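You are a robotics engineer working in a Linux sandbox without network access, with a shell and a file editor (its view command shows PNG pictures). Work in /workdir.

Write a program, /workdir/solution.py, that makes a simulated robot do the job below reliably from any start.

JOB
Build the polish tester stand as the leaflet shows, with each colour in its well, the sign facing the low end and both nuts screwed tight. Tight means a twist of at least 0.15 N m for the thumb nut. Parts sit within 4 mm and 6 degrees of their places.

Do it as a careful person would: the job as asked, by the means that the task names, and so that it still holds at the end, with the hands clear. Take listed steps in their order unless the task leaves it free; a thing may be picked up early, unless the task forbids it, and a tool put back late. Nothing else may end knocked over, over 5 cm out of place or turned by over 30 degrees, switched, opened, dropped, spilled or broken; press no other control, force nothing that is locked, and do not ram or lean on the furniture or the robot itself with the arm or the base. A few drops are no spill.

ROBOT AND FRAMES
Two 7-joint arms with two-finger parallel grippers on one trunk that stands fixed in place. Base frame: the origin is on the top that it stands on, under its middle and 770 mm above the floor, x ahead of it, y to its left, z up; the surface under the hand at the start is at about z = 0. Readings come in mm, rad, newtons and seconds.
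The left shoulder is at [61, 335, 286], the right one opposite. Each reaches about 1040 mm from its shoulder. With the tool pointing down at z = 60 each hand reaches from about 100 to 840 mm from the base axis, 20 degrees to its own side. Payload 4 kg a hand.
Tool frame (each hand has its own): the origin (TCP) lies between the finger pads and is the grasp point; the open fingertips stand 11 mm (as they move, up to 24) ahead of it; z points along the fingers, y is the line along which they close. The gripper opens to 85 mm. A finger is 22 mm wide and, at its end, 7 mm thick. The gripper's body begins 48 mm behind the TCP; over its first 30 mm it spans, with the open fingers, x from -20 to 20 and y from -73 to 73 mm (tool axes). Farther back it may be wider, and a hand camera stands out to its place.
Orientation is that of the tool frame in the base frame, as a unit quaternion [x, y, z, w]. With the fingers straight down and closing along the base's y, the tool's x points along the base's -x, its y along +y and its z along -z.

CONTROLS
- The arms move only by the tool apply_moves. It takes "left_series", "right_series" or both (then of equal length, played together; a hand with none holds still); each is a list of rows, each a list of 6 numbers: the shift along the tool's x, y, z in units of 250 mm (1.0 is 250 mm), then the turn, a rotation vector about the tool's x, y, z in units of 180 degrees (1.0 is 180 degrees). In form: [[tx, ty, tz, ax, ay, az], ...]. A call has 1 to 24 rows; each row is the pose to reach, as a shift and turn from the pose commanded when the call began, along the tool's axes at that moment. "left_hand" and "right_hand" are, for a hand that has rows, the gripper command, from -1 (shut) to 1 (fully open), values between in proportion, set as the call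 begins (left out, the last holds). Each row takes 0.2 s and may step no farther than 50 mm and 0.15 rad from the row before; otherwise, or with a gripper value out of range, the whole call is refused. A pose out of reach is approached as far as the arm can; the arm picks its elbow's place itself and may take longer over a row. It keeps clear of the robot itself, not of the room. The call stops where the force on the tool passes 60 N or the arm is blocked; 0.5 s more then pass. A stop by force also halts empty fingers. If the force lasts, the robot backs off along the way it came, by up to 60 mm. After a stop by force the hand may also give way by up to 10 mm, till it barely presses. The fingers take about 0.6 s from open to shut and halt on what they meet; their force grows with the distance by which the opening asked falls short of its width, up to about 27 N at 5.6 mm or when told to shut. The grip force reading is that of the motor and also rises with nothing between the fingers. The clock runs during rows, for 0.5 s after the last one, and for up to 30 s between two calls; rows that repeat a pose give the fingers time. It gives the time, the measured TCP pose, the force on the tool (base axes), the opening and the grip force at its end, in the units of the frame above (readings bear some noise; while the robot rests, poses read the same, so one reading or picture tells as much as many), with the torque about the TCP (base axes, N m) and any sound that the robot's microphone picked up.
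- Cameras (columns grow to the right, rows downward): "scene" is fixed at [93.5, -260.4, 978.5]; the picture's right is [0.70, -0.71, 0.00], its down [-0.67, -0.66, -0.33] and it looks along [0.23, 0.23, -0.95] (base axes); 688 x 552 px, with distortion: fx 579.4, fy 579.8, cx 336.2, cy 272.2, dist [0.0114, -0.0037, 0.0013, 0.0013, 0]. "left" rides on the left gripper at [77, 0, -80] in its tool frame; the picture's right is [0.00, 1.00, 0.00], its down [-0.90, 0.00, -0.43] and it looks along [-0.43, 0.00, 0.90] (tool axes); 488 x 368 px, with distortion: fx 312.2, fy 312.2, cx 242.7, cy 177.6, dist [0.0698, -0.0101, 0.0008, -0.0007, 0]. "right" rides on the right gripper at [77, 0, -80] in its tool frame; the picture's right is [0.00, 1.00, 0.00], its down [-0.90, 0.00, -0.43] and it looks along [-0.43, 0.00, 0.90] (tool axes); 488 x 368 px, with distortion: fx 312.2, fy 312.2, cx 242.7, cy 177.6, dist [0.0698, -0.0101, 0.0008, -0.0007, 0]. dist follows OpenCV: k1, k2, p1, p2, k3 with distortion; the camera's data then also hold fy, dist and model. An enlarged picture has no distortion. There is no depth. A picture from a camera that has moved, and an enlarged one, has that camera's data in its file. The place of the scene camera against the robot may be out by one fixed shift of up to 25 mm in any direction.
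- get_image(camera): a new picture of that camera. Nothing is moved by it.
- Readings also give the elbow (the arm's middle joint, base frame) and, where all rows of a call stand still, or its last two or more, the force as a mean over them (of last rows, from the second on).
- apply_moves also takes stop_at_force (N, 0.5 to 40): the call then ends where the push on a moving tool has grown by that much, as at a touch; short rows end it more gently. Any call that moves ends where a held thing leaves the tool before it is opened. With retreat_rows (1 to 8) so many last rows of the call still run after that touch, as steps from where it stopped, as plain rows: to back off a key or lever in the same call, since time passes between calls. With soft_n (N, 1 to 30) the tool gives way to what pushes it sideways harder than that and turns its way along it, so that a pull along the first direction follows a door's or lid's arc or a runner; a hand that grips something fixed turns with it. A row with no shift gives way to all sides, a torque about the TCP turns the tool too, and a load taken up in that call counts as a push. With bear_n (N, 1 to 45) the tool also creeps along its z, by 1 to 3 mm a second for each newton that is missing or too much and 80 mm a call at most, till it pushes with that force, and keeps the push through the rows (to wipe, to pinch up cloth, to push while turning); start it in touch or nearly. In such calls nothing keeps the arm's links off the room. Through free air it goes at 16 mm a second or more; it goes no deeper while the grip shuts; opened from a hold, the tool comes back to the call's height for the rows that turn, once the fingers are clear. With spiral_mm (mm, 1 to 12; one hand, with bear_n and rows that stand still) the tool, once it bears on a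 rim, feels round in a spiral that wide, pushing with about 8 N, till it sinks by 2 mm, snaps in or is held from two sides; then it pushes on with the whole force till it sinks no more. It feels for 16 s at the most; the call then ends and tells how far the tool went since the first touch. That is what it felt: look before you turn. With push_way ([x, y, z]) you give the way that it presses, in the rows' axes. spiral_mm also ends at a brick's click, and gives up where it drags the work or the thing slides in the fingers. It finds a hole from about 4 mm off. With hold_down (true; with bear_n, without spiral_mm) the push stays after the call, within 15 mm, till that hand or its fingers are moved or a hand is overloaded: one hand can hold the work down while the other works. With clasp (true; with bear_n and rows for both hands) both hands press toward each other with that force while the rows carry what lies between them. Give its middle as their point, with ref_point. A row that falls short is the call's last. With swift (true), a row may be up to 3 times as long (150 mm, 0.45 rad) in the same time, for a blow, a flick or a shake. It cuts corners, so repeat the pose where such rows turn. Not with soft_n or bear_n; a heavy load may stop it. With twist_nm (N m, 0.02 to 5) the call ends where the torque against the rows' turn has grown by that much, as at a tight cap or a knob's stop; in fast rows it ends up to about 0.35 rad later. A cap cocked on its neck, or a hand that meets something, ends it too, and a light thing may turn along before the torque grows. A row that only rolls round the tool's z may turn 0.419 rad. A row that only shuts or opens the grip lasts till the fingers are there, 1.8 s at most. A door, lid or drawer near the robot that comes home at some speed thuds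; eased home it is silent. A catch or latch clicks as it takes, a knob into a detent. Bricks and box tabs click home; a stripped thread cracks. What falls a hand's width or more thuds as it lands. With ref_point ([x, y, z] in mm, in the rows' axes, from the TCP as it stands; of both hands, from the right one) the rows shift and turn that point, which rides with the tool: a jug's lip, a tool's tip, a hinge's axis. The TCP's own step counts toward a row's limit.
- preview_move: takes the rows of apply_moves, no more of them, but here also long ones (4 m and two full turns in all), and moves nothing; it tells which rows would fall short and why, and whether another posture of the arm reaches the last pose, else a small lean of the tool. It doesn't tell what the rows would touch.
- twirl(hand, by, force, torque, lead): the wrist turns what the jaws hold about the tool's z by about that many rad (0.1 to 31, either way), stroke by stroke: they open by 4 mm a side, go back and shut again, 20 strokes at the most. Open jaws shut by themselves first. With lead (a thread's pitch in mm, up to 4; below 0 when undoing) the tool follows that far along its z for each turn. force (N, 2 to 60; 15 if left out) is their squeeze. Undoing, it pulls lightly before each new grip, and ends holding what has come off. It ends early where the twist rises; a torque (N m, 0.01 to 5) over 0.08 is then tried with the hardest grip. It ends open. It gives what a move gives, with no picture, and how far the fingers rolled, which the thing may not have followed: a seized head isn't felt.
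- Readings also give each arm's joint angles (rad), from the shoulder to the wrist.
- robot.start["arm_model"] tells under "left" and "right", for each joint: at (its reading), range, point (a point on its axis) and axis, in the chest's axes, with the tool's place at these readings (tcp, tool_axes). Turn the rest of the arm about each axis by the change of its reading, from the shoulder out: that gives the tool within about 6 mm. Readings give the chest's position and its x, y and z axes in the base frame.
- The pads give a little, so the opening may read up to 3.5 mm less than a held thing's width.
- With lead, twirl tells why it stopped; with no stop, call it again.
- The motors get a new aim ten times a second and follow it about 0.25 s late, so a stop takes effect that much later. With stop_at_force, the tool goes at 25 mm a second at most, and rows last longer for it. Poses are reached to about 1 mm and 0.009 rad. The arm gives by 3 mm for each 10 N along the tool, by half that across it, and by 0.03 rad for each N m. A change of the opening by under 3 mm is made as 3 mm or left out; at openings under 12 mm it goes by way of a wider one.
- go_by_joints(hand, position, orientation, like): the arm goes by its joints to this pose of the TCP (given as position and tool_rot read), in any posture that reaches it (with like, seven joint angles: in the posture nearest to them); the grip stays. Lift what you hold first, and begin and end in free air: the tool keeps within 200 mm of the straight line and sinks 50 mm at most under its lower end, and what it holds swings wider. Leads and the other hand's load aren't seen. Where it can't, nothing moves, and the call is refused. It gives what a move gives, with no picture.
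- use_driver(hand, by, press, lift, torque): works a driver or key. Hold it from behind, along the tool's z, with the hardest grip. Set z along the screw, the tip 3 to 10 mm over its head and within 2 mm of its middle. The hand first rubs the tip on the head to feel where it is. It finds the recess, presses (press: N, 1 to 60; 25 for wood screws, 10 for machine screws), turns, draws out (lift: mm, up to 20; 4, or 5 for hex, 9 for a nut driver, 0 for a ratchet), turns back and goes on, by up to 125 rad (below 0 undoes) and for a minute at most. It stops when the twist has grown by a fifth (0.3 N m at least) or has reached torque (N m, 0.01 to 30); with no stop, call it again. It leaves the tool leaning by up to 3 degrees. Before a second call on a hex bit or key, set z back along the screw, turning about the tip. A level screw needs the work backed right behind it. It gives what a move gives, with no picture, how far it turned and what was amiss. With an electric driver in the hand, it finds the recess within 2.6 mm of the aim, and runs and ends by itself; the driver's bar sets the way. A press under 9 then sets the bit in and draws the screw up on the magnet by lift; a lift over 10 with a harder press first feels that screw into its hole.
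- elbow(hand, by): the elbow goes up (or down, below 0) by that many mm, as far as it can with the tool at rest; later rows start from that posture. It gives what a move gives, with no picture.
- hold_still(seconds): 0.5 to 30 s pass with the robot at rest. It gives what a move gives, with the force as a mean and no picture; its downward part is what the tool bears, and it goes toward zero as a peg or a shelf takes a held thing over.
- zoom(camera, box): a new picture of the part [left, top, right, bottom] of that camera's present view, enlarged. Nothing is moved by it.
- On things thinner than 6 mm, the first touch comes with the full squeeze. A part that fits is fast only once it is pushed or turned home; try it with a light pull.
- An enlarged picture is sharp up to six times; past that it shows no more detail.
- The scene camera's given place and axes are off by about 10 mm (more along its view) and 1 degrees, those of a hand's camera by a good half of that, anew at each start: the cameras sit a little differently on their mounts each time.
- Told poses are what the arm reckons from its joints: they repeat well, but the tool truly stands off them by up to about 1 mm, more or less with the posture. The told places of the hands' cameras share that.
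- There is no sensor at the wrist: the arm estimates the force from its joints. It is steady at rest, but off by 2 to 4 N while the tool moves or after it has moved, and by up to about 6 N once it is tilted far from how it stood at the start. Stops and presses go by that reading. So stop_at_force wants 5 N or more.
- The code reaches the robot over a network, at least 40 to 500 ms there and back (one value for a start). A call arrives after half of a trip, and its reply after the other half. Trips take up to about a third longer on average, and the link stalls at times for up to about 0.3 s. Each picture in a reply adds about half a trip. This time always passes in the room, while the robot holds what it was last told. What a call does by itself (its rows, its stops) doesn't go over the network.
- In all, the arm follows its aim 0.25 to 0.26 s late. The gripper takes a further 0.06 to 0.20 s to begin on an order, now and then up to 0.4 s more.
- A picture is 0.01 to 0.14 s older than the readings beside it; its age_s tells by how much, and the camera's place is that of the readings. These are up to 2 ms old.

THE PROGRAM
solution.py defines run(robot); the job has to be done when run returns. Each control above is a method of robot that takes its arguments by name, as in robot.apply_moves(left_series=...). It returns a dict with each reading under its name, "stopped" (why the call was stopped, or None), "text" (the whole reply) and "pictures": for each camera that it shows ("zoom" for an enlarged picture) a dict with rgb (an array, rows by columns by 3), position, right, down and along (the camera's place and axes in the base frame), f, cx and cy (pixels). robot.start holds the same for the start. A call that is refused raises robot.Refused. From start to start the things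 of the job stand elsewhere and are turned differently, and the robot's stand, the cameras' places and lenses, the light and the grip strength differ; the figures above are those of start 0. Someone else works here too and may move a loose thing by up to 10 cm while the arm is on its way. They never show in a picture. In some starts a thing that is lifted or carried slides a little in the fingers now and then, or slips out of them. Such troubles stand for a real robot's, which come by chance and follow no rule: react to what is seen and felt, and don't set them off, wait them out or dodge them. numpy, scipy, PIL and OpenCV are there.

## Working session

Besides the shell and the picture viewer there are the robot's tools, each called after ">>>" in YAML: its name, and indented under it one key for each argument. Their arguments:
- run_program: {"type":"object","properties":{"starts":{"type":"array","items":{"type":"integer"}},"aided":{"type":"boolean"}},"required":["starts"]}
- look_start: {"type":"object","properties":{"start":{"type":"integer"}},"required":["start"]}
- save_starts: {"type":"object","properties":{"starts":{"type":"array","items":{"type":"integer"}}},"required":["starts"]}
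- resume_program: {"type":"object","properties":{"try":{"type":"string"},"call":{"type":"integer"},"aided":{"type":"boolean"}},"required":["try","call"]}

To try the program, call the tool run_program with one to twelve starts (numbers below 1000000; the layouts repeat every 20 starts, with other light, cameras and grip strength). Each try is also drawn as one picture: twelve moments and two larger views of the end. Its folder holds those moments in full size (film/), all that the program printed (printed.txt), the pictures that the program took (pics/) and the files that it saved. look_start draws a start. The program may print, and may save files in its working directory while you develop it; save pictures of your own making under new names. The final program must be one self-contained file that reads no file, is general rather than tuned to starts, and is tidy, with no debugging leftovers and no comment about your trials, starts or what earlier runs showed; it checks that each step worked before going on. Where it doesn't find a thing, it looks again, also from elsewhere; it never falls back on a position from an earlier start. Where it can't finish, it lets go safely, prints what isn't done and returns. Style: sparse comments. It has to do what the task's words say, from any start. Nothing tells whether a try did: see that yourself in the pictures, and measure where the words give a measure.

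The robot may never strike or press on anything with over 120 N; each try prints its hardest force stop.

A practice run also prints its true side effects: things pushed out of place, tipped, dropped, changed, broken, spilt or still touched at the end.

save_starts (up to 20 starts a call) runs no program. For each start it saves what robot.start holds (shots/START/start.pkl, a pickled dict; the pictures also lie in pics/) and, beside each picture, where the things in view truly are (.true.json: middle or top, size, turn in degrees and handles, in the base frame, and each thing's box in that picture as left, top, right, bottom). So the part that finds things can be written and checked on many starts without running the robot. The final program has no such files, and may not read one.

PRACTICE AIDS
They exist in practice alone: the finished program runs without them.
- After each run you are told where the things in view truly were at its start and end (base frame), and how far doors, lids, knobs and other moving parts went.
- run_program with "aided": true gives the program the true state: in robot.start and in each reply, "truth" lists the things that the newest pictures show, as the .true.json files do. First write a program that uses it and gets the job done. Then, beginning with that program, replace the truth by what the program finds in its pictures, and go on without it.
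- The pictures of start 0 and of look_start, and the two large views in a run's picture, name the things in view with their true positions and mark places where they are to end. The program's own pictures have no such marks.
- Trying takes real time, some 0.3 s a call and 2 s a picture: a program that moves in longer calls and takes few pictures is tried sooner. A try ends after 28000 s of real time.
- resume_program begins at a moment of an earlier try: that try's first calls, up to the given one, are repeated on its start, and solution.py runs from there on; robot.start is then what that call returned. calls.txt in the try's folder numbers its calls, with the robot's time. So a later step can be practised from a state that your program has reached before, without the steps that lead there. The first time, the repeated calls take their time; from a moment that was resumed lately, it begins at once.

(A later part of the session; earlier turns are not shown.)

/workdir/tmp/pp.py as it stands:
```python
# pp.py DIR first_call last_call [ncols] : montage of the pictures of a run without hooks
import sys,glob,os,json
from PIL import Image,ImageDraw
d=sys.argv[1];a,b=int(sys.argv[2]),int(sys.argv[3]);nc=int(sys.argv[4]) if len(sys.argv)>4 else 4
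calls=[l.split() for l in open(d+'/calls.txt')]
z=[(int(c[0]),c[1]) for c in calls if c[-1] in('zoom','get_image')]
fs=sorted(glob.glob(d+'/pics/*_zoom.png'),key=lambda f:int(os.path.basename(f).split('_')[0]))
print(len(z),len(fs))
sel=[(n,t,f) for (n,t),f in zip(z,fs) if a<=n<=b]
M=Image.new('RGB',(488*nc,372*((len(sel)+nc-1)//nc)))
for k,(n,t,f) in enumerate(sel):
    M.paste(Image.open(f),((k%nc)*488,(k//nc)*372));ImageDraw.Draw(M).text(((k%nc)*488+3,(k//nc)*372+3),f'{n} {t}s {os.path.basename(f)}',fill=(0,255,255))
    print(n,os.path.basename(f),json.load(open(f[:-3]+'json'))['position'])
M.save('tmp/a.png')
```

```bash
cd /workdir && cat src/f_arm.py src/g_plan.py; cat hooks.py | head -80
```

```text
# ---------------------------------------------------------------- the arms

class Setback(Exception):
    """A step failed in a way that another attempt may mend."""


class Slip(Setback):
    def __init__(self, part):
        super().__init__("it slipped out of the fingers")
        self.part = part


@lru_cache
def hand_balls(gap, shut):
    """Balls (x, y, z, radius) that cover the hand: its fingers open to gap, reaching as far as they do at width shut."""
    g, tip, own = gap / 2, fingertip(shut), fingertip(gap)
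    joint, knuckle = np.array([g + 25.5, own - 51]), np.array([np.interp(gap, [0, 40, 85], [55, 61, 62]), np.interp(gap, [0, 85], [-63, -87])])
    finger = [(x, g + 3.5, tip - 3.5 - d, 3.5) for x in (-7.5, 0, 7.5) for d in (0, 7, 15, 24, 33)]
    finger += [(x, g + 10, own - d, 5) for x in (-4, 4) for d in (14, 22, 30, 37)]
    finger += [(x, g + y, own - d, 6.5) for x in (-8, 8) for y, d in ((9, 44), (17, 45))]
    finger += [(x, *p, 8) for x in (-7, 7) for p in np.linspace(joint, knuckle, 4)]
    finger += [(x, *p, 6) for x in (-14, 14) for p in np.linspace((g + 8, own - 46), (13, -72), 3)]
    body = [(0, y, -68, 20) for y in (-16, 0, 16)] + [(0, y, -92, 25) for y in (-22, 22)] + [(-46, y, z, 19) for y in (-6, 6) for z in (-88, -104)]
    body += [(77, 0, -84, 21), (55, 0, -95, 12), (0, 0, -120, 42), (55, -25, -170, 32), (55, 25, -170, 32)]
    body += [(0, 0, z, 48) for z in (-160, -200, -240, -280, -315)]
    return np.array(finger + [(x, -y, z, r) for x, y, z, r in finger] + body, float)


def paced(poses, step, swing):
    """Rows along a path, none longer than step (mm) or swing (rad), easing in and out."""
    u = np.r_[0, np.cumsum([max(d / step, w / swing) for d, w in map(apart, poses, poses[1:])])]
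    weights = np.r_[0.5, np.ones(int(np.ceil(u[-1] - 1))), 0.5] if u[-1] > 0.5 else np.ones(1)
    at_rows = np.interp(np.cumsum(weights) / weights.sum() * u[-1], u + 1e-9 * np.arange(len(u)), np.arange(len(u)))
    return [between(poses[k], poses[k + 1], s - k) for s in at_rows for k in [min(int(s), len(u) - 2)]]


class Arm:
    def __init__(self, robot, hand):
        self.robot, self.hand, self.side = robot, hand, 1 if hand == "left" else -1
        model = robot.start["arm_model"][hand]
        P = np.array(model["point"], float)
        self.shoulder = np.r_[P[0, :2], P[1, 2]] + robot.start["chest position"]
        self.upper, self.fore, self.tool = (np.linalg.norm(b - a) for a, b in ((P[1], P[3]), (P[3], P[5]), (P[5], model["tcp"])))
        self.signs = np.array([-self.side, 1, self.side, 1, self.side, 1, self.side])
        self.other = self.held = self.grasp = self.leg = None
        self.watching, self.axis, self.balked = False, None, False
        self.note(robot.start)
        picture = robot.start["pictures"][hand]
        self.camera = inv(self.T) @ camera_pose(picture)
        self.lens = picture["f"], np.array([picture["cx"], picture["cy"]]), np.array(picture["rgb"].shape[1::-1])
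        self.mount, self.wood = np.eye(4), None

    def note(self, reply):
        read = lambda name: np.array(reply[self.hand + "_" + name], float)
        self.T = pose(read("position"), Rotation.from_quat(read("tool_rot")).as_matrix())
        self.joints, self.gap = read("joint angles") * self.signs, float(read("finger_gap"))
        self.force, self.torque, self.elbow = read("ft_force"), read("torque"), read("elbow")
        self.aim = self.T
        self.carry_along()
        return reply

    def carry_along(self):
        if self.held:
            self.held.T = self.T @ self.grasp

    # ---- kinematics, with the elbow up

    def solve(self, T):
        """Joint angles for a pose or a stack of them, and how far (rad) they are from the nearest limit."""
        w = T[..., :3, 3] - self.tool * T[..., :3, 2] - self.shoulder
        a1, r = np.arctan2(w[..., 1], w[..., 0]), np.hypot(w[..., 0], w[..., 1])
        a4 = np.arccos(np.clip((r ** 2 + w[..., 2] ** 2 - self.upper ** 2 - self.fore ** 2) / (2 * self.upper * self.fore), -1, 1))
        a2 = np.arctan2(r, w[..., 2]) - np.arctan2(self.fore * np.sin(a4), self.upper + self.fore * np.cos(a4))
        c, s, C, S = np.cos(a1), np.sin(a1), np.cos(a2 + a4), np.sin(a2 + a4)
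        forearm = np.stack([c * C, s * C, -S, -s, c, 0 * c, c * S, s * S, C], -1).reshape(*a1.shape, 3, 3)
        R = forearm @ T[..., :3, :3]
        a5, a6, a7 = np.arctan2(R[..., 1, 2], R[..., 0, 2]), np.arccos(np.clip(R[..., 2, 2], -1, 1)), np.arctan2(-R[..., 2, 1], R[..., 2, 0])
        slack = np.min([2.1 - abs(a1), 2.1 - abs(a2), 2.49 - a4, a4 - 0.3, 2.4 - abs(a5),
                        2.0 - a6, a6 - 0.25, 2.92 - abs(a7), r / 500 - 0.28], 0)
        return np.stack([a1, a2, 0 * a1, a4, a5, a6, a7], -1), slack

    def forward(self, a):
        return (at(*self.shoulder) @ rz(a[0]) @ ry(a[1]) @ at(z=self.upper) @ ry(a[3]) @ at(z=self.fore)
                @ rz(a[4]) @ ry(a[5]) @ rz(a[6] + np.pi) @ at(z=self.tool))

    def limb(self, poses):
        """Points along the forearm and the upper arm, from the wrist up, for a stack of poses."""
        a = self.solve(poses)[0]
        elbow = self.shoulder + self.upper * np.c_[np.cos(a[:, 0]) * np.sin(a[:, 1]), np.sin(a[:, 0]) * np.sin(a[:, 1]), np.cos(a[:, 1])]
        wrist = poses[:, :3, 3] - self.tool * poses[:, :3, 2]
        return np.concatenate([np.linspace(wrist, elbow, 6, axis=1), np.linspace(elbow, self.shoulder + 0 * elbow, 6, axis=1)[:, 1:4]], 1)

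    def links(self, T=None):
        """The post, the upper arm, the forearm and the hand as bodies, where they are or at a pose."""
        T, elbow = (self.T, self.elbow) if T is None else (T, self.limb(T[None])[0, 5])
        ends = (self.shoulder, elbow), (elbow, place(T, (0, 0, -self.tool)))
        limbs = [Body(LINK, pose(a, turn(swing_to(UP, unit(b - a))))) for a, b in ends]
        return [Body(SHOULDER_POST, at(*self.shoulder[:2])), *limbs, Body(HAND, T)]

    @property
    def housing(self):
        """The shoulder joint, which stands out to both sides of the arm."""
        return Body(SHOULDER, at(*self.shoulder) @ rz(self.joints[0]) @ rx(QUARTER))

    def balls(self, poses):
        """Centres and radii of balls that cover the arm, the hand and its load at some poses."""
        poses, B = np.array(poses), np.array([(0, 0, -25, 65), (15, 0, -100, 90), (20, 0, -175, 75), (0, 0, -245, 55)], float)
        if self.held:
            B = np.r_[B, [[*place(self.grasp, self.held.shape.middle), self.held.shape.radius]]]
        a = self.solve(poses)[0][:, 0]
        hubs = self.shoulder + np.c_[-np.sin(a), np.cos(a), 0 * a][:, None] * [[40], [-40]]
        P = np.concatenate([carry(poses, B[:, :3]), self.limb(poses), hubs], 1)
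        return P.reshape(-1, 3), np.tile(np.r_[B[:, 3], np.full(9, 55), 20, 20], len(poses))

    def spacing(self, poses, others=None):
        """How far the arm, at any of these poses, keeps from the other one, where that is or at any of those."""
        (P, r), (Q, s) = self.balls(poses), self.other.balls([self.other.T] if others is None else others)
        return (np.linalg.norm(P[:, None] - Q, axis=-1) - r[:, None] - s).min()

    def lowest(self, T):
        """The height of the lowest point of the hand and what it holds, at a pose or a stack of them."""
        B = hand_balls(60.0, 0.0)
        if self.held:
            B = np.r_[B, np.pad(carry(self.grasp, self.held.shape.edges[::3, 0]), ((0, 0), (0, 1)))]
        return (T[..., 2, :3] @ B[:, :3].T - B[:, 3]).min(-1) + T[..., 2, 3]

    def sweep(self, A, B):
        """A path between two poses on which every joint turns evenly and the height changes evenly."""
        a, b = self.solve(A)[0], self.solve(B)[0]
        if A is self.T or abs(a[6]) > 2.6:
            a[6] = self.joints[6] + wrap(a[6] - self.joints[6])
        s = np.linspace(0, 1, 4 + int(max(4 * np.abs(b - a).max(), apart(A, B)[0] / 45)))
        path = [self.forward(a + (b - a) * t) for t in s]
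        for T, t in zip(path, s):
            T[2, 3] = max(T[2, 3] - 40, A[2, 3] * (1 - t) + B[2, 3] * t)
        return [A, *path[1:-1], B]

    # ---- moving

    def play(self, rows, gap=None, **options):
        """Runs through poses. Rows count from the robot's last aim, which is kept track of. Returns why it stopped early, if it did."""
        for k in range(0, len(rows), 24):
            steps, last = [inv(self.aim) @ T for T in rows[k:k + 24]], rows[k:k + 24][-1]
            call = {self.hand + "_series": [np.r_[D[:3, 3] / 250, turn_of(D) / np.pi].tolist() for D in steps]}
            if gap is not None and k == 0:
                call[self.hand + "_hand"] = float(np.clip(gap / 42.6 - 1, -1, 1))
            reply = self.note(self.robot.apply_moves(**call, **options))
            if self.held and (self.gap < self.leg.width - 5 or "left the tool" in (reply["stopped"] or "")):
                part, self.held = self.held, None
                part.forget()
                self.grip(max(self.gap, opening(self.leg.width)))
                raise Slip(part)
            self.balked |= "would meet" in reply["text"]
            distance, angle = apart(self.T, last)
            if reply["stopped"] or distance > 7 or angle > 0.06:
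                return reply["stopped"] or "it fell short"
            if "out of reach" not in reply["text"]:
                self.aim = last
        return None

    def go(self, *legs, gap=None, brisk=False):
        """Moves along paths one after another; a path is a pose or a list of poses."""
        pace, rows = (70, 0.25) if brisk and not self.held else (44, 0.135), [self.aim]
        for leg in legs:
            path = [rows[-1], *(leg if isinstance(leg, list) else [leg])]
            if len(rows) == 1 or np.dot(apart(path[0], path[-1]), (1, 100)) > 0.5:
                rows += paced(path, *pace)
        why = self.play(rows[1:] + rows[-1:], gap, **({"swift": True} if pace[0] > 50 else {}))
        if why:
            reached = np.argmin([np.dot(apart(self.T, row), (1, 200)) for row in rows])
            self.play(paced([self.aim, *rows[max(reached - 2, 0):max(reached, 1)][::-1]], 44, 0.135))
            raise Setback(f"the {self.hand} arm stopped: {why}")
        self.aim = between(self.aim, self.T, 0.3)

    def feel(self, T, force=7.0, step=5.0):
        """Moves straight to a pose unless something is in the way. Returns whether something was."""
        n = int(np.clip(np.ceil(max(np.divide(apart(self.aim, T), (step, 0.05)))), 1, 24))
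        return bool(self.play([between(self.aim, T, (k + 1) / n) for k in range(n)], stop_at_force=force))

    def grip(self, gap):
        self.play([self.aim], gap)

    def wiggle(self, sweeps):
        """Bears lightly on what the load has met and slides it to and fro by each of the sweeps, till it sinks. Tells if it did."""
        height, down = self.T[2, 3], at(z=-2.5) @ self.aim
        for sweep in sweeps:
            self.play([at(*sweep * k / 3) @ down for k in (0, 1, 2, 3, 3, 2, 1, 0, -1, -2, -3, -3, -2, -1, 0, 1, 0)])
            if self.T[2, 3] < height - 1.4:
                return True
        return False

    def roll(self, T, gap):
        """Opens the fingers, then rolls the tool about its axis to a pose."""
        angle = turn_of(inv(self.aim) @ T)[2]
        rows = [self.aim @ rz(a) for a in np.r_[0, 0, np.linspace(0, angle, 2 + int(abs(angle) / 0.41))]]
        if self.play(rows + paced([rows[-1], T], 10, 0.1), gap):
            raise Setback("the fingers met something")

    def tighten(self, torque):
        """Gives what is between the fingers a short turn. Tells if it resisted with this torque."""
        return "torque asked" in (self.note(self.robot.twirl(hand=self.hand, by=0.8, force=25, torque=torque))["stopped"] or "")

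    @property
    def sag(self):
        """How much lower the elbow is than it could be."""
        return self.shoulder[2] + self.upper * np.cos(self.solve(self.T)[0][1]) - self.elbow[2]

    @property
    def is_cramped(self):
        return self.sag > 45 or abs(self.joints[2]) > 1.0

    def straighten(self):
        """Brings the arm back to its plain posture with the elbow up. The tool ends where it is."""
        if self.sag > 45:
            self.note(self.robot.elbow(hand=self.hand, by=round(self.sag)))
        if abs(self.joints[2]) > 0.6:
            with suppress(self.robot.Refused):
                self.note(self.robot.go_by_joints(hand=self.hand, position=self.T[:3, 3].tolist(), like=(self.solve(self.T)[0] * self.signs).tolist(),
                                                  orientation=Rotation.from_matrix(self.T[:3, :3]).as_quat().tolist()))

    # ---- looking

    def look(self, points=None, margin=12.0):
        """A picture of everything in view, or an enlarged one of some points with a margin (mm) round them."""
        f, centre, size = self.lens
        lo, hi = np.zeros(2), size.astype(float)
        if points is not None:
            Q = carry(inv(self.T @ self.camera @ self.mount), points)
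            uv, pad = f * Q[:, :2] / np.maximum(Q[:, 2:], 20) + centre, f * margin / np.maximum(Q[:, 2:], 20)
            a, b = np.clip((uv - pad).min(0), 0, size), np.clip((uv + pad).max(0), 0, size)
            half = size / 2 * np.clip(((b - a) / size).max(), 0.2, 1)
            middle = np.clip((a + b) / 2, half, size - half)
            lo, hi = middle - half, middle + half
        picture = self.robot.zoom(camera=self.hand, box=[int(round(v)) for v in (*lo, *hi)])["pictures"]["zoom"]
        self.T = camera_pose(picture) @ inv(self.camera)
        self.carry_along()
        fingers = [Body(finger_shape(round(arm.gap)), arm.T) for arm in (self, self.other)]
        view = View(picture, self.mount, fingers + self.links()[:2] + self.other.links())
        view.arm, view.wood = self, wood_tone(view, tone(WOOD) if self.wood is None else self.wood, self.wood is not None)
        if self.wood is None:
            self.wood = view.wood
        return view


# ---------------------------------------------------------------- choosing grips

BACK = 40.0          # the hand comes and goes along its fingers from this far
PLAY = 14.0          # the fingers open this much wider than what they take

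# Where a part may be taken: a point between the pads, the closing axis, the width there,
# how far the fingertips may reach past the point (best first) and a price.
X, Y = np.eye(3)[:2]
HOLDS = {SIDE: [((0, POST_Y, 134), X, 10, [30, 23, 17], 0), ((0, 0, 54), X, 10, [8], 0.8),
                ((0, POST_Y, 90), Y, 24, [2, -2, -5], 1.5), ((0, POST_Y, 120), Y, 24, [2, -3.5], 2.0)],
         BRACE: [((x, 0, 22), Y, 8, [13], abs(x) / 80) for x in (0, -16, 16)] + [((x, 0, 17.5), UP, 35, [1.5, -3], 1) for x in (-25, 25)],
         TRAY: [((x, 0, 7.5), Y, 44, [5, 2], abs(x) / 60) for x in (0, -22, 22)] + [((x, 0, 7.5), UP, 15, [0], 1) for x in (-22, 22)],
         SIGN: [((0, 0, 38), Y, 8, [14], 0), ((0, 0, 28), X, 80.4, [6, 3, -3], 1.5)],
         BOTTLE: [((0, 0, 58), Y, 18, [12, 5], 0), ((0, 0, 19), Y, 31, [10, 4], 0.7)],
         NUT: [((0, 0, 11), Y, 25.5, [4, 1, -2], 0)]}


def opening(width):
    return min(width + PLAY, 85.0)


@lru_cache
def grips_of(shape):
    """Tool poses in the part's frame, their widths and their prices."""
    grips = []
    for point, axis, width, depths, price in HOLDS[shape]:
        shut, wide = hand_balls(width + 1.6, width), hand_balls(opening(width), width)
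        pad = np.array([(x - 10.5, width / 2 - 0.7, fingertip(width) - z - 0.5) for x in range(22) for z in range(36)])
        for rank, depth in enumerate(depths):
            for y in (axis, -axis):
                for a in rad(np.arange(-180, 180, 15)):
                    z = turn(y * a) @ (Y if axis is UP else -UP)
                    G = pose(point + z * (depth - fingertip(width)), np.c_[np.cross(y, z), y, z])
                    free = all((shape.distance(carry(G @ at(z=-back), B[:, :3])) - B[:, 3]).min() > 0.3
                               for B, back in ((shut, 0), (wide, 0), (wide, 15)))
                    contact = np.sum(shape.distance(carry(G, pad)) < 0)
                    if free and contact > 8 + shape.radius / 3:
                        camera_behind = shape is SIDE and G[1, 0] > 0.5
                        grips.append((G, width, price + 0.25 * rank + 0.3 * abs(a) + 0.6 * camera_behind + max(0, 5 - contact / 9)))
    return tuple(np.array(column) for column in zip(*grips))


def clearance(P, radii, bodies):
    """How far balls at points P (..., 3) keep from the table and from the bodies."""
    radii = np.broadcast_to(radii, P.shape[:-1]).ravel()
    P = P.reshape(-1, 3)
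    least = min((P[:, 2] - radii).min(), 60.0)
    for body in bodies:
        near = np.linalg.norm(P - body.middle, axis=1) - radii < body.shape.radius + least
        if near.any():
            least = min(least, (body.shape.distance(carry(inv(body.T), P[near])) - radii[near]).min())
    return least


def room_for(arm, poses, gap, width, bodies):
    """How far the hand and the forearm keep from everything at these poses. The bulky parts must keep 3 mm more."""
    poses, B = np.array(poses), hand_balls(gap, width)
    P = np.concatenate([carry(poses, B[:, :3]), arm.limb(poses)[:, :6]], 1)
    return clearance(P, np.r_[B[:, 3] + 3 * (B[:, 3] > 10), np.full(6, 55)], bodies)


def stations(T):
    """The poses that a hand passes as it takes a thing or leaves it."""
    return np.array([T, T @ at(z=-BACK), at(z=45) @ T, T @ at(z=-BACK / 2), at(z=20) @ T, at(z=90) @ T, at(z=50) @ T @ at(z=-BACK)])


def twins(shape, T):
    """Poses that look the same as T, as far as they offer other grips."""
    if shape not in ROUND:
        return [T] if shape in (SIDE, SIGN) else [T, T @ rz(np.pi)]
    if abs(T[2, 2]) > 0.95:
        return [T @ rz(a) for a in rad(np.arange(0, 180, 15))]
    return [T @ rz(np.arctan2(T[2, 1], T[2, 0]))]


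class Leg:
    """One pick and place: the part is taken at start and left at end, which is its seat or a spot on the table."""

    def __init__(self, arm, G, width, start, end, final):
        self.arm, self.G, self.width, self.start, self.end, self.final = arm, G, width, start, end, final
        self.doubted = False

    def abandon(self):
        """The part is now to be put down on any free spot."""
        self.final, self.end = False, None


def plan(arms, shape, source, goals, spots, bodies, whim, allowed=None):
    """The first leg of the cheapest way from source to one of the goals, which may lead over one or two of the spots. None if there is no way."""
    G, widths, prices = grips_of(shape)
    groups = [twins(shape, source), [twin for T in goals for twin in twins(shape, T)]] + [twins(shape, T) for T in spots]
    owner = np.concatenate([[k] * len(group) for k, group in enumerate(groups)]).astype(int)
    placings = np.array([T for group in groups for T in group])
    tools = placings[None] @ G[:, None]
    B = hand_balls(40.0, 20.0)
    B = B[B[:, 3] > 10]
    lowest = (tools[..., 2, :3] @ B[:, :3].T - B[:, 3]).min(-1) + tools[..., 2, 3]
    tilt = np.arccos(np.clip(-tools[..., 2, 2], -1, 1))
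    cost = []
    for arm in arms:
        slack = np.min([arm.solve(T)[1] for T in (tools, tools @ at(z=-BACK), at(z=45) @ tools)], 0)
        ease = tilt ** 2 + 0.6 * tilt + 0.06 / (np.abs(slack) + 0.04) + 0.8 * (arm.solve(at(z=170) @ tools)[1] < 0)
        cost.append(np.where((slack > 0) & (lowest > 3) & (tilt < 1.6), ease, np.inf))
    cost = np.array(cost)
    if allowed is not None:
        cost[:, :, owner == 1] += np.where(allowed(G), 0, np.inf)[:, None]
    price = prices + np.array([[0.15 * arm.watching] for arm in arms]) + whim(2, 1) + whim(2, len(G))
    checked = np.zeros(cost.shape, bool)
    for _ in range(900):
        total, stops = cheapest(cost, owner, price, len(groups))
        if not np.isfinite(total):
            return None
        fresh = [s for s in stops if not checked[s]]
        if not fresh:
            (h, g, start), (_, _, end) = stops[:2]
            return Leg(arms[h], G[g], widths[g], placings[start], placings[end], owner[end] == 1)
        for h, g, k in fresh:
            room = room_for(arms[h], stations(tools[g, k]), opening(widths[g]), widths[g], bodies)
            cost[h, g, k] += 1.2 / room if room > 0.8 else np.inf
            checked[h, g, k] = True
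    return None


def cheapest(cost, owner, price, count):
    """The cheapest chain of grips from group 0 to group 1 of the placings, as (price, [(hand, grip, placing), ...])."""
    flat, price = cost.reshape(-1, cost.shape[2]), price.ravel()
    reach, trail, best = np.r_[0, np.full(count - 1, np.inf)], [[] for _ in range(count)], (np.inf, [])
    for _ in range(3 if count > 2 else 1):
        taking = flat + reach[owner]
        taken = taking.argmin(1)
        leaving = (taking.min(1) + price)[:, None] + flat
        grip, value = leaving.argmin(0), leaving.min(0)
        reach, before, trail = np.full(count, np.inf), trail, [[] for _ in range(count)]
        for k in np.argsort(-value):
            if np.isfinite(value[k]) and owner[k] > 0:
                hand, g = divmod(grip[k], cost.shape[1])
                reach[owner[k]] = value[k]
                trail[owner[k]] = before[owner[taken[grip[k]]]] + [(hand, g, taken[grip[k]]), (hand, g, k)]
        best = min(best, (reach[1], trail[1]), key=lambda way: way[0])
        reach[1] = np.inf
        reach += 2.0
    return best


# ================= dev hooks
import pickle, time, base64, zlib, traceback
np.set_printoptions(precision=1, suppress=True, linewidth=200)
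class Stop(BaseException): pass
def pack(r):
    r = dict(r)
    if r.get('pictures'):
        r['pictures'] = {k: dict(p, rgb=cv2.imencode('.png', np.asarray(p['rgb'], np.uint8))[1]) for k, p in r['pictures'].items()}
    return r
def unpack(r):
    r = dict(r)
    if r.get('pictures'):
        r['pictures'] = {k: dict(p, rgb=cv2.imdecode(p['rgb'], 1)) for k, p in r['pictures'].items()}
    return r
class Dev: n = 0; t = 0; out = None; job = None; setbacks = 0; t0 = time.time(); text = ''
def log(*a):
    if Dev.out: print('[%d %.0fs]' % (Dev.n, Dev.t), *a, file=Dev.out, flush=True)
class Recorder:
    def __init__(s, robot, start): s.robot, s.start, s.Refused, s.f = robot, start, robot.Refused, open('rec.pkl', 'wb')
    def __getattr__(s, name):
        def call(**k):
            if time.time() - Dev.t0 > CONFIG.get('minutes', 70) * 60: raise Stop('time')
            t0 = time.time(); r = getattr(s.robot, name)(**k); r['real'] = time.time() - t0; Dev.n += 1; Dev.t = r.get('t', Dev.t)
            pickle.dump((Dev.n, name, k, pack(r)), s.f); s.f.flush()
            extra = [l for l in r['text'].split('\n') if l and not l.startswith(('left_', 'right_', 't:', 'chest'))]
            extra = [l for l in extra if 'joints allow' not in l]; Dev.text = ' / '.join(extra)[:300]
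            if name == 'twirl': log(r['stopped'], [r[k['hand'] + x] for x in ('_position', '_finger_gap', '_ft_force', '_torque')], r[k['hand'] + '_joint angles'][-1], [t['centre'] for t in r.get('truth', []) if 'nut' in t['name']])
            if name not in ('zoom', 'apply_moves') or any('sound' in l or 'heard' in l or 'reach' in l or 'left the' in l for l in extra): log(name, ' / '.join(extra)[:400])
            return r
        return call
def bodies_of(sc): return [sc.base, sc.leaflet, *sc.boards, *sc.parts]
def state_of(job):
    sc = job.scene; B = bodies_of(sc)
    return dict(n=Dev.n, bare=sc.bare, B=[(b.T, b.last) for b in B], stand=[B.index(b) for b in sc.stand], racks=[(r.shape is RACKS[SIDE], r.T) for r in sc.racks],
                arms=[{k: getattr(a, k) for k in ('T', 'aim', 'elbow', 'joints', 'gap', 'mount', 'wood', 'watching', 'axis', 'camera', 'force', 'torque')} for a in job.arms])
def restore(job, st):
    sc = job.scene; B = bodies_of(sc); Dev.n = st['n']; sc.bare = st.get('bare', np.zeros((127, 67), np.float32))
    for b, v in zip(B, st['B']): b.T, b.last = v[:2]
    sc.stand = [B[k] for k in st['stand']]; sc.racks = [Body(RACKS[SIDE if k else BRACE], T) for k, T in st['racks']]
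    for a, v in zip(job.arms, st['arms']): a.__dict__.update(v)
def six(T): return '(%.1f %.1f %.1f | %.1f %.1f %.1f)' % (*T[:3, 3], *np.degrees(turn_of(T)))
def spy(cls, name, before=None, after=None):
    f = getattr(cls, name)
    def g(*a, **k):
        c = before(*a, **k) if before else None
        r = f(*a, **k)
        if after: after(c, r, *a, **k)
        return r
    setattr(cls, name, g)
def r2(v): return v if v is None else '%.2f' % v
def off_seat(p): return six(inv(nearest_twin(p.shape, Dev.job.scene.seat(p), p.T)) @ p.T) if p.T is not None else None
def advancing(j, p):
    if p is not getattr(Dev, 'part', None): log('=====', p.name)
    Dev.part = p
spy(Job, 'advance', advancing)
def checkpoint(c, r, j, *a):
    if Dev.out:
        with open('states.pkl', 'ab') as f: pickle.dump(state_of(j), f)
    log('checkpoint', len(j.scene.stand) - 1)
    if len(j.scene.stand) - 1 >= CONFIG.get('steps', 99): raise Stop('steps')
spy(Job, 'confirm', None, checkpoint); spy(Looker, 'survey', None, checkpoint)
spy(Looker, 'calibrate', None, lambda c, r, j, w, cl: log('calibrate', r, *[six(a.mount) for a in j.arms], six(j.scene.base.T), r2(agreement(cl, j.scene.base)[0])))
spy(Scene, 'find_all', None, lambda c, r, s, v: log('found', *['%s %s' % (b.name[:4], None if b.T is None else '%s/%.1f' % (b.middle.round().astype(int), b.T[2, 2])) for b in [s.leaflet, *s.boards, *s.parts]]))
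spy(Job, 'choose', None, lambda c, l, j, p, f: log('plan', p.name, l.arm.hand, 'w%d' % l.width, six(l.G), 'tilts', np.degrees(np.arccos(np.clip(-np.array([(l.start @ l.G)[2, 2], (l.end @ l.G)[2, 2]]), -1, 1))).round(), l.final))
spy(Scene, 'study', lambda s, p, v: p.T, lambda c, r, s, p, v: log('study', r2(r), six(inv(c) @ p.T), p.middle, r2(p.T[2, 2])))
spy(Job, 'fit_load', lambda j, a, v: a.grasp, lambda c, r, j, a, v: log('load', r2(r), six(a.leg.G @ a.grasp)))
spy(Scene, 'fit_stand', lambda s, *a: s.base.T, lambda c, r, s, *a: log('stand', r2(r), six(inv(c) @ s.base.T), *['%s%s' % (b.name[0], (inv(s.base.T @ b.slot) @ b.T)[:2, 3]) for b in s.stand[1:] if b.shape in (SIDE, TRAY)]))
def felt(c, r, a, T, *k):
    p = a.held
    log('feel', r, 'to go %.1f' % apart(a.T, T)[0], 'F', a.force - c, off_seat(p) if p and a.leg.final else '', 'q3 %.2f' % a.joints[2])
spy(Arm, 'feel', lambda a, *k: a.force, felt)
spy(Arm, 'wiggle', lambda a, f: (a.T, Dev.n), lambda c, r, a, f: log('wiggle', r, Dev.n - c[1], (a.T[:3, 3] - c[0][:3, 3]) @ Dev.job.scene.base.T[:3, :3], a.force))
def refitted(c, r, s, p, v, f, w):
    if not any(a.held is p for a in Dev.job.arms): log('refit', p.name, r2(r), off_seat(p), [r2(agreement([w], p, s.known(p, s.leaflet))[0]) for w in v], [r2(presence(w, p, s.known(p, s.leaflet))) for w in v])
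spy(Scene, 'refit', None, refitted)
spy(Scene, 'verify', None, lambda c, r, s, p, v: r or log('VERIFY FAILED', p.name))
spy(Scene, 'rediscover', lambda *a: time.process_time(), lambda c, r, s, p, *a: log('rediscover', p.name, None if p.T is None else (p.middle, six(p.T)), '%.0f s' % (time.process_time() - c)))
spy(Mover, 'park', None, lambda c, r, j, a, *k, **kk: log('park', a.hand, a.T[:3, 3], k[1:] and k[1]))
```

```bash
cd /workdir && for s in 182 196 195 198 193; do echo == $s; tail -1 runs/026_start$s/calls.txt; grep -n "twirl" runs/026_start$s/calls.txt | cut -d: -f2 | tr '\n' ';'; echo; done; python3 tmp/pp.py runs/026_start182 330 420 6 >/dev/null; python3 -c "
from PIL import Image
i=Image.open('/workdir/tmp/a.png');print(i.size);i.resize((i.width*2//3,i.height*2//3)).save('/workdir/tmp/a.png')"
```

```text
== 182
714 1599.6 s apply_moves
535 1178.7 s twirl;569 1268.7 s twirl;634 1416.7 s twirl;673 1503.2 s twirl;701 1575.3 s twirl;
== 196
865 1862.2 s apply_moves
406 776.0 s twirl;460 893.8 s twirl;465 916.6 s twirl;478 952.1 s twirl;483 974.4 s twirl;491 1001.6 s twirl;759 1613.0 s twirl;831 1775.8 s twirl;844 1812.1 s twirl;852 1839.2 s twirl;
== 195
714 1328.0 s apply_moves
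542 943.1 s twirl;627 1093.2 s twirl;669 1193.9 s twirl;674 1214.5 s twirl;684 1240.2 s twirl;689 1261.1 s twirl;694 1281.8 s twirl;699 1299.6 s twirl;
== 198
655 1260.2 s apply_moves
488 910.2 s twirl;515 974.3 s twirl;593 1115.5 s twirl;601 1138.4 s twirl;631 1203.6 s twirl;642 1238.4 s twirl;
== 193
774 1680.5 s apply_moves
546 1132.9 s twirl;551 1147.5 s twirl;561 1168.8 s twirl;566 1183.1 s twirl;571 1205.5 s twirl;582 1240.8 s twirl;730 1566.2 s twirl;743 1597.7 s twirl;748 1613.9 s twirl;753 1628.8 s twirl;761 1658.6 s twirl;
(2928, 1860)
```

View /workdir/tmp/a.png

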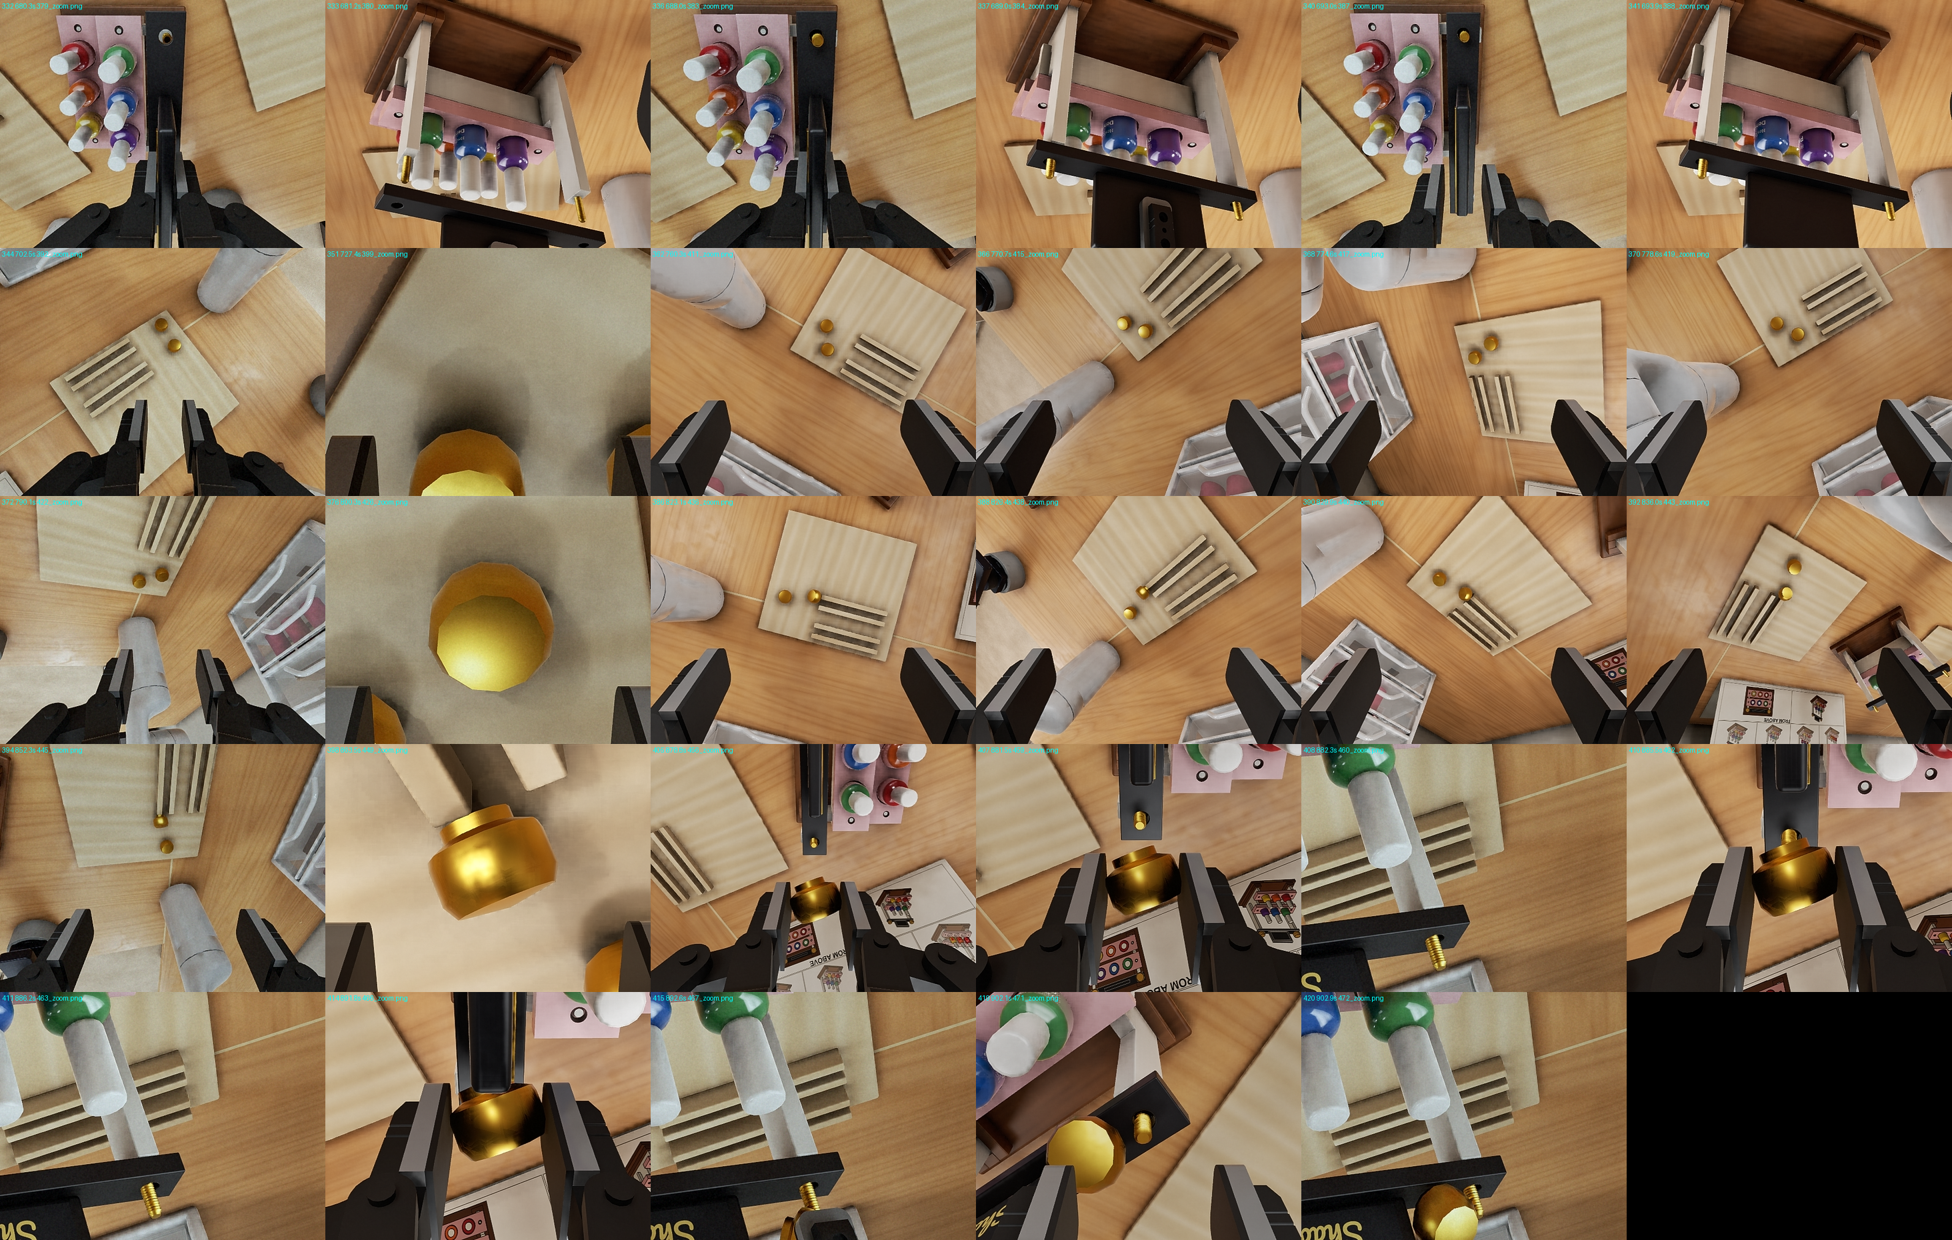

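```bash
cd /workdir && python3 tmp/pp.py runs/026_start196 497 640 8 | cut -d' ' -f1 | tr '\n' ' '; python3 -c "
from PIL import Image
i=Image.open('/workdir/tmp/a.png');print(i.size);i.resize((i.width//2,i.height//2)).save('/workdir/tmp/a.png')"; sed -n 80,200p hooks.py; cat replay.py
```

```text
248 498 504 508 511 522 524 526 528 530 532 539 541 542 544 545 552 553 556 557 564 565 568 569 576 577 580 581 588 589 592 593 600 601 607 608 612 614 617 619 621 623 630 632 633 635 636 (3904, 2232)
spy(Mover, 'park', None, lambda c, r, j, a, *k, **kk: log('park', a.hand, a.T[:3, 3], k[1:] and k[1]))
spy(Mover, 'sidestep', lambda j, a: a.T, lambda c, r, j, a: log('sidestep', a.hand, a.T[:3, 3] - c[:3, 3]))
spy(Looker, 'inspect', lambda j: log('===== inspect'))
def played(c, r, a, rows, gap=None, **k):
    if 'twist_nm' in k: log('stroke', r, 'torque %.2f -> %.2f' % (c[0][2], a.torque[2]), 'rolled %.2f' % turn_of(inv(c[1]) @ a.T)[2], a.force, 'gap %.1f' % a.gap)
    if k.get('stop_at_force') == 12: log('lead-in', r, a.force)
spy(Arm, 'play', lambda a, *k, **kk: (a.torque, a.T), played)
spy(Scene, 'line_up', lambda s, v: v.T, lambda c, r, s, v: log('line_up', r, r2(s.stand_agreement([v], 15)), (place(v.T @ inv(c), s.base.middle) - s.base.middle) @ v.T[:3, :3], [r2(agreement([v], b, s.known())[0]) for b in s.stand[:4]]))
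spy(Job, 'aim', None, lambda c, r, j, a: log('   part vs seat', off_seat(a.held)))
spy(Arm, 'grip', None, lambda c, r, a, g: log('grip %.0f -> %.1f' % (g, a.gap)))
spy(Body, 'forget', lambda b: log('forget', b.name))
spy(Scene, 'locate', None, lambda c, r, s, b, *a: b.last is not None and log('locate', b.name, None if b.T is None else (b.middle, r2(b.T[2, 2]))))
def setback(j):
    Dev.setbacks += 1; log('SETBACK', traceback.format_exc().strip().split('\n')[-1])
    if Dev.setbacks >= CONFIG.get('setbacks', 99): raise Stop('setbacks')
spy(Mover, 'withdraw', setback)
def made(c, r, j, robot):
    Dev.job = j; Dev.dropped = set(); Dev.rng = np.random.default_rng(int(abs(robot.start['left_position'][0]) * 10))
    if Dev.state: restore(j, Dev.state); j.survey = lambda: None
    if Dev.state and isinstance(robot, Recorder) and 'left_position' in robot.robot.start:
        for a in j.arms: a.note(robot.robot.start)
spy(Mover, '__init__', None, made)
plain_follow = Mover.follow
def dropping(j, arm, route, gap):
    p = arm.held
    if p and p not in Dev.dropped:
        Dev.dropped.add(p)
        if Dev.rng.random() < CONFIG.get('drop', 0):
            path = [T for leg in route for T in leg]; k = Dev.rng.integers(1, len(path))
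            arm.go(path[:k + 1]); log('DROP', p.name, p.middle)
            arm.held = None; arm.go(path[k:k + 3], gap=opening(arm.leg.width)); arm.held = p; arm.grip(0)
    plain_follow(j, arm, route, gap)
Mover.follow = dropping
plain_run = run
def run(robot):
    start, Dev.state = robot.start, None
    if RESUME:
        start, Dev.state = pickle.loads(zlib.decompress(base64.b64decode(RESUME)))
        for p in start['pictures'].values(): p['rgb'] = np.zeros(p['rgb'], np.uint8)
    Dev.out = open('log.txt', 'w'); Dev.t0 = time.time(); rec = Recorder(robot, start)
    pickle.dump((pack(start), Dev.state), rec.f)
    try: plain_run(rec)
    except Stop as e: print('dev stop', e)
    except Exception: log(traceback.format_exc()); raise
    finally: log('END real %.0f s' % (time.time() - Dev.t0))
# replay.py runs/DIR [calls whose pictures to draw ...]; old=1 env uses the run's own code
import sys,os,glob,pickle
d=sys.argv[1].rstrip('/');d=d if os.path.exists(d) else sorted(glob.glob('/workdir/runs/'+d+'*'))[0];WANT=[int(a) for a in sys.argv[2:] if a.isdigit()]
exec(open('/workdir/dev.py').read())
if os.environ.get('old'):exec(open(d+'/solution.py').read().split('\nCONFIG=')[0])
_src=open(d+'/solution.py').read();CONFIG={k:v for k,v in eval(_src.split('\nCONFIG=')[1].split('\n')[0]).items() if k=='drop'};RESUME=None
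exec('# ====='+_src.split('# =================',1)[1] if os.environ.get('old') else open('/workdir/hooks.py').read())
def items(f):
    f=open(f,'rb')
    while True:
        try:yield pickle.load(f)
        except EOFError:return
VIEWS={};IMS=[];SNAP={}
class Tape:
    class Refused(Exception):pass
    def __init__(s):s.it=items(d+'/rec.pkl');st,Dev.state=next(s.it);s.start=unpack(st)
    def skip(s,n):
        sts=[x for x in items(d+'/states.pkl') if x['n']<n]
        if sts:
            Dev.state=sts[-1]
            while next(s.it)[0]<Dev.state['n']:pass
        return s
    def __getattr__(s,name):
        def call(**k):
            if Dev.n in VIEWS:
                sc=Dev.job.scene;SNAP[Dev.n]=[Body(b.shape,b.T,b.colour,b.name) for b in sc.known()]
                if Dev.n in WANT:
                    im=draw(VIEWS[Dev.n],sc.known(),float(os.environ.get('k',1.3)));cv2.putText(im,str(Dev.n),(5,18),0,.6,(0,0,255),2);IMS.append(im)
            if WANT and Dev.n>=max(WANT):raise Stop()
            try:n,nm,kk,r=next(s.it)
            except StopIteration:raise Stop()
            if nm!=name:print('diverged at',n,name,nm);raise Stop()
            Dev.n=n;Dev.t=r.get('t',Dev.t);Dev.reply=r;return unpack(r)
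        return call
def looked(c,v,a,*k):VIEWS[Dev.n]=v;v.truth=Dev.reply.get('truth');v.held=a.held and a.held.name
spy(Arm,'look',None,looked)
def play(verbose=False):
    if os.path.exists('/workdir/tmp/a.png'):os.remove('/workdir/tmp/a.png')
    Dev.out=sys.stdout if verbose else None;os.chdir('/workdir/tmp')
    try:plain_run(Tape().skip(int(os.environ.get('f',min(WANT or [0])))))
    except Stop:pass
    os.chdir('/workdir')
    if IMS:grid(IMS,min(len(IMS),int(os.environ.get('nc',2))))
d=os.path.abspath(d)
if __name__=='__main__':play(bool(os.environ.get('v')))
```

View /workdir/tmp/a.png

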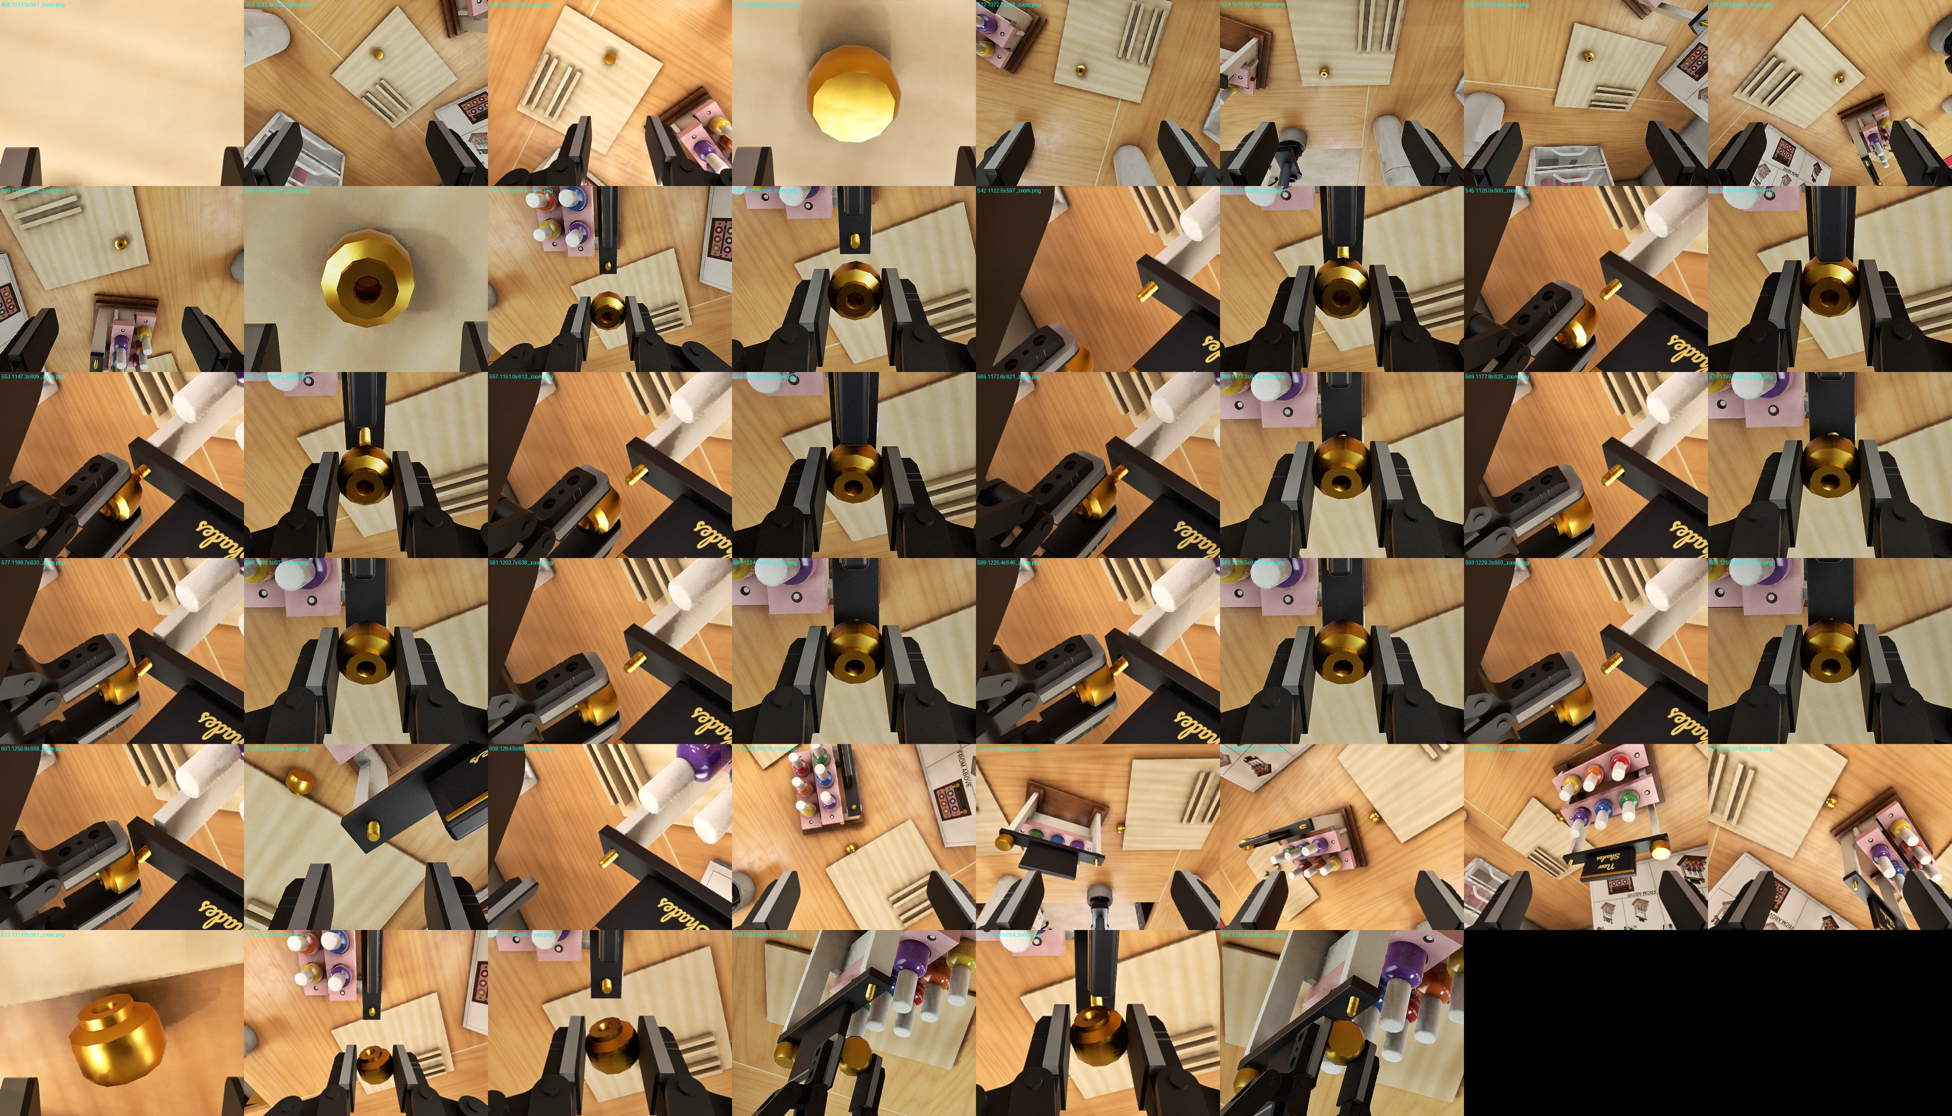

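>>> save_starts:
  starts: [182,190,193,195,196,198,199]

```text
shots/182: start.pkl, pics/000_scene.true.json, pics/000_right.true.json, pics/000_left.true.json
shots/190: start.pkl, pics/000_scene.true.json, pics/000_right.true.json, pics/000_left.true.json
shots/193: start.pkl, pics/000_scene.true.json, pics/000_right.true.json, pics/000_left.true.json
shots/195: start.pkl, pics/000_scene.true.json, pics/000_right.true.json, pics/000_left.true.json
shots/196: start.pkl, pics/000_scene.true.json, pics/000_right.true.json, pics/000_left.true.json
shots/198: start.pkl, pics/000_scene.true.json, pics/000_right.true.json, pics/000_left.true.json
shots/199: start.pkl, pics/000_scene.true.json, pics/000_right.true.json, pics/000_left.true.json
```

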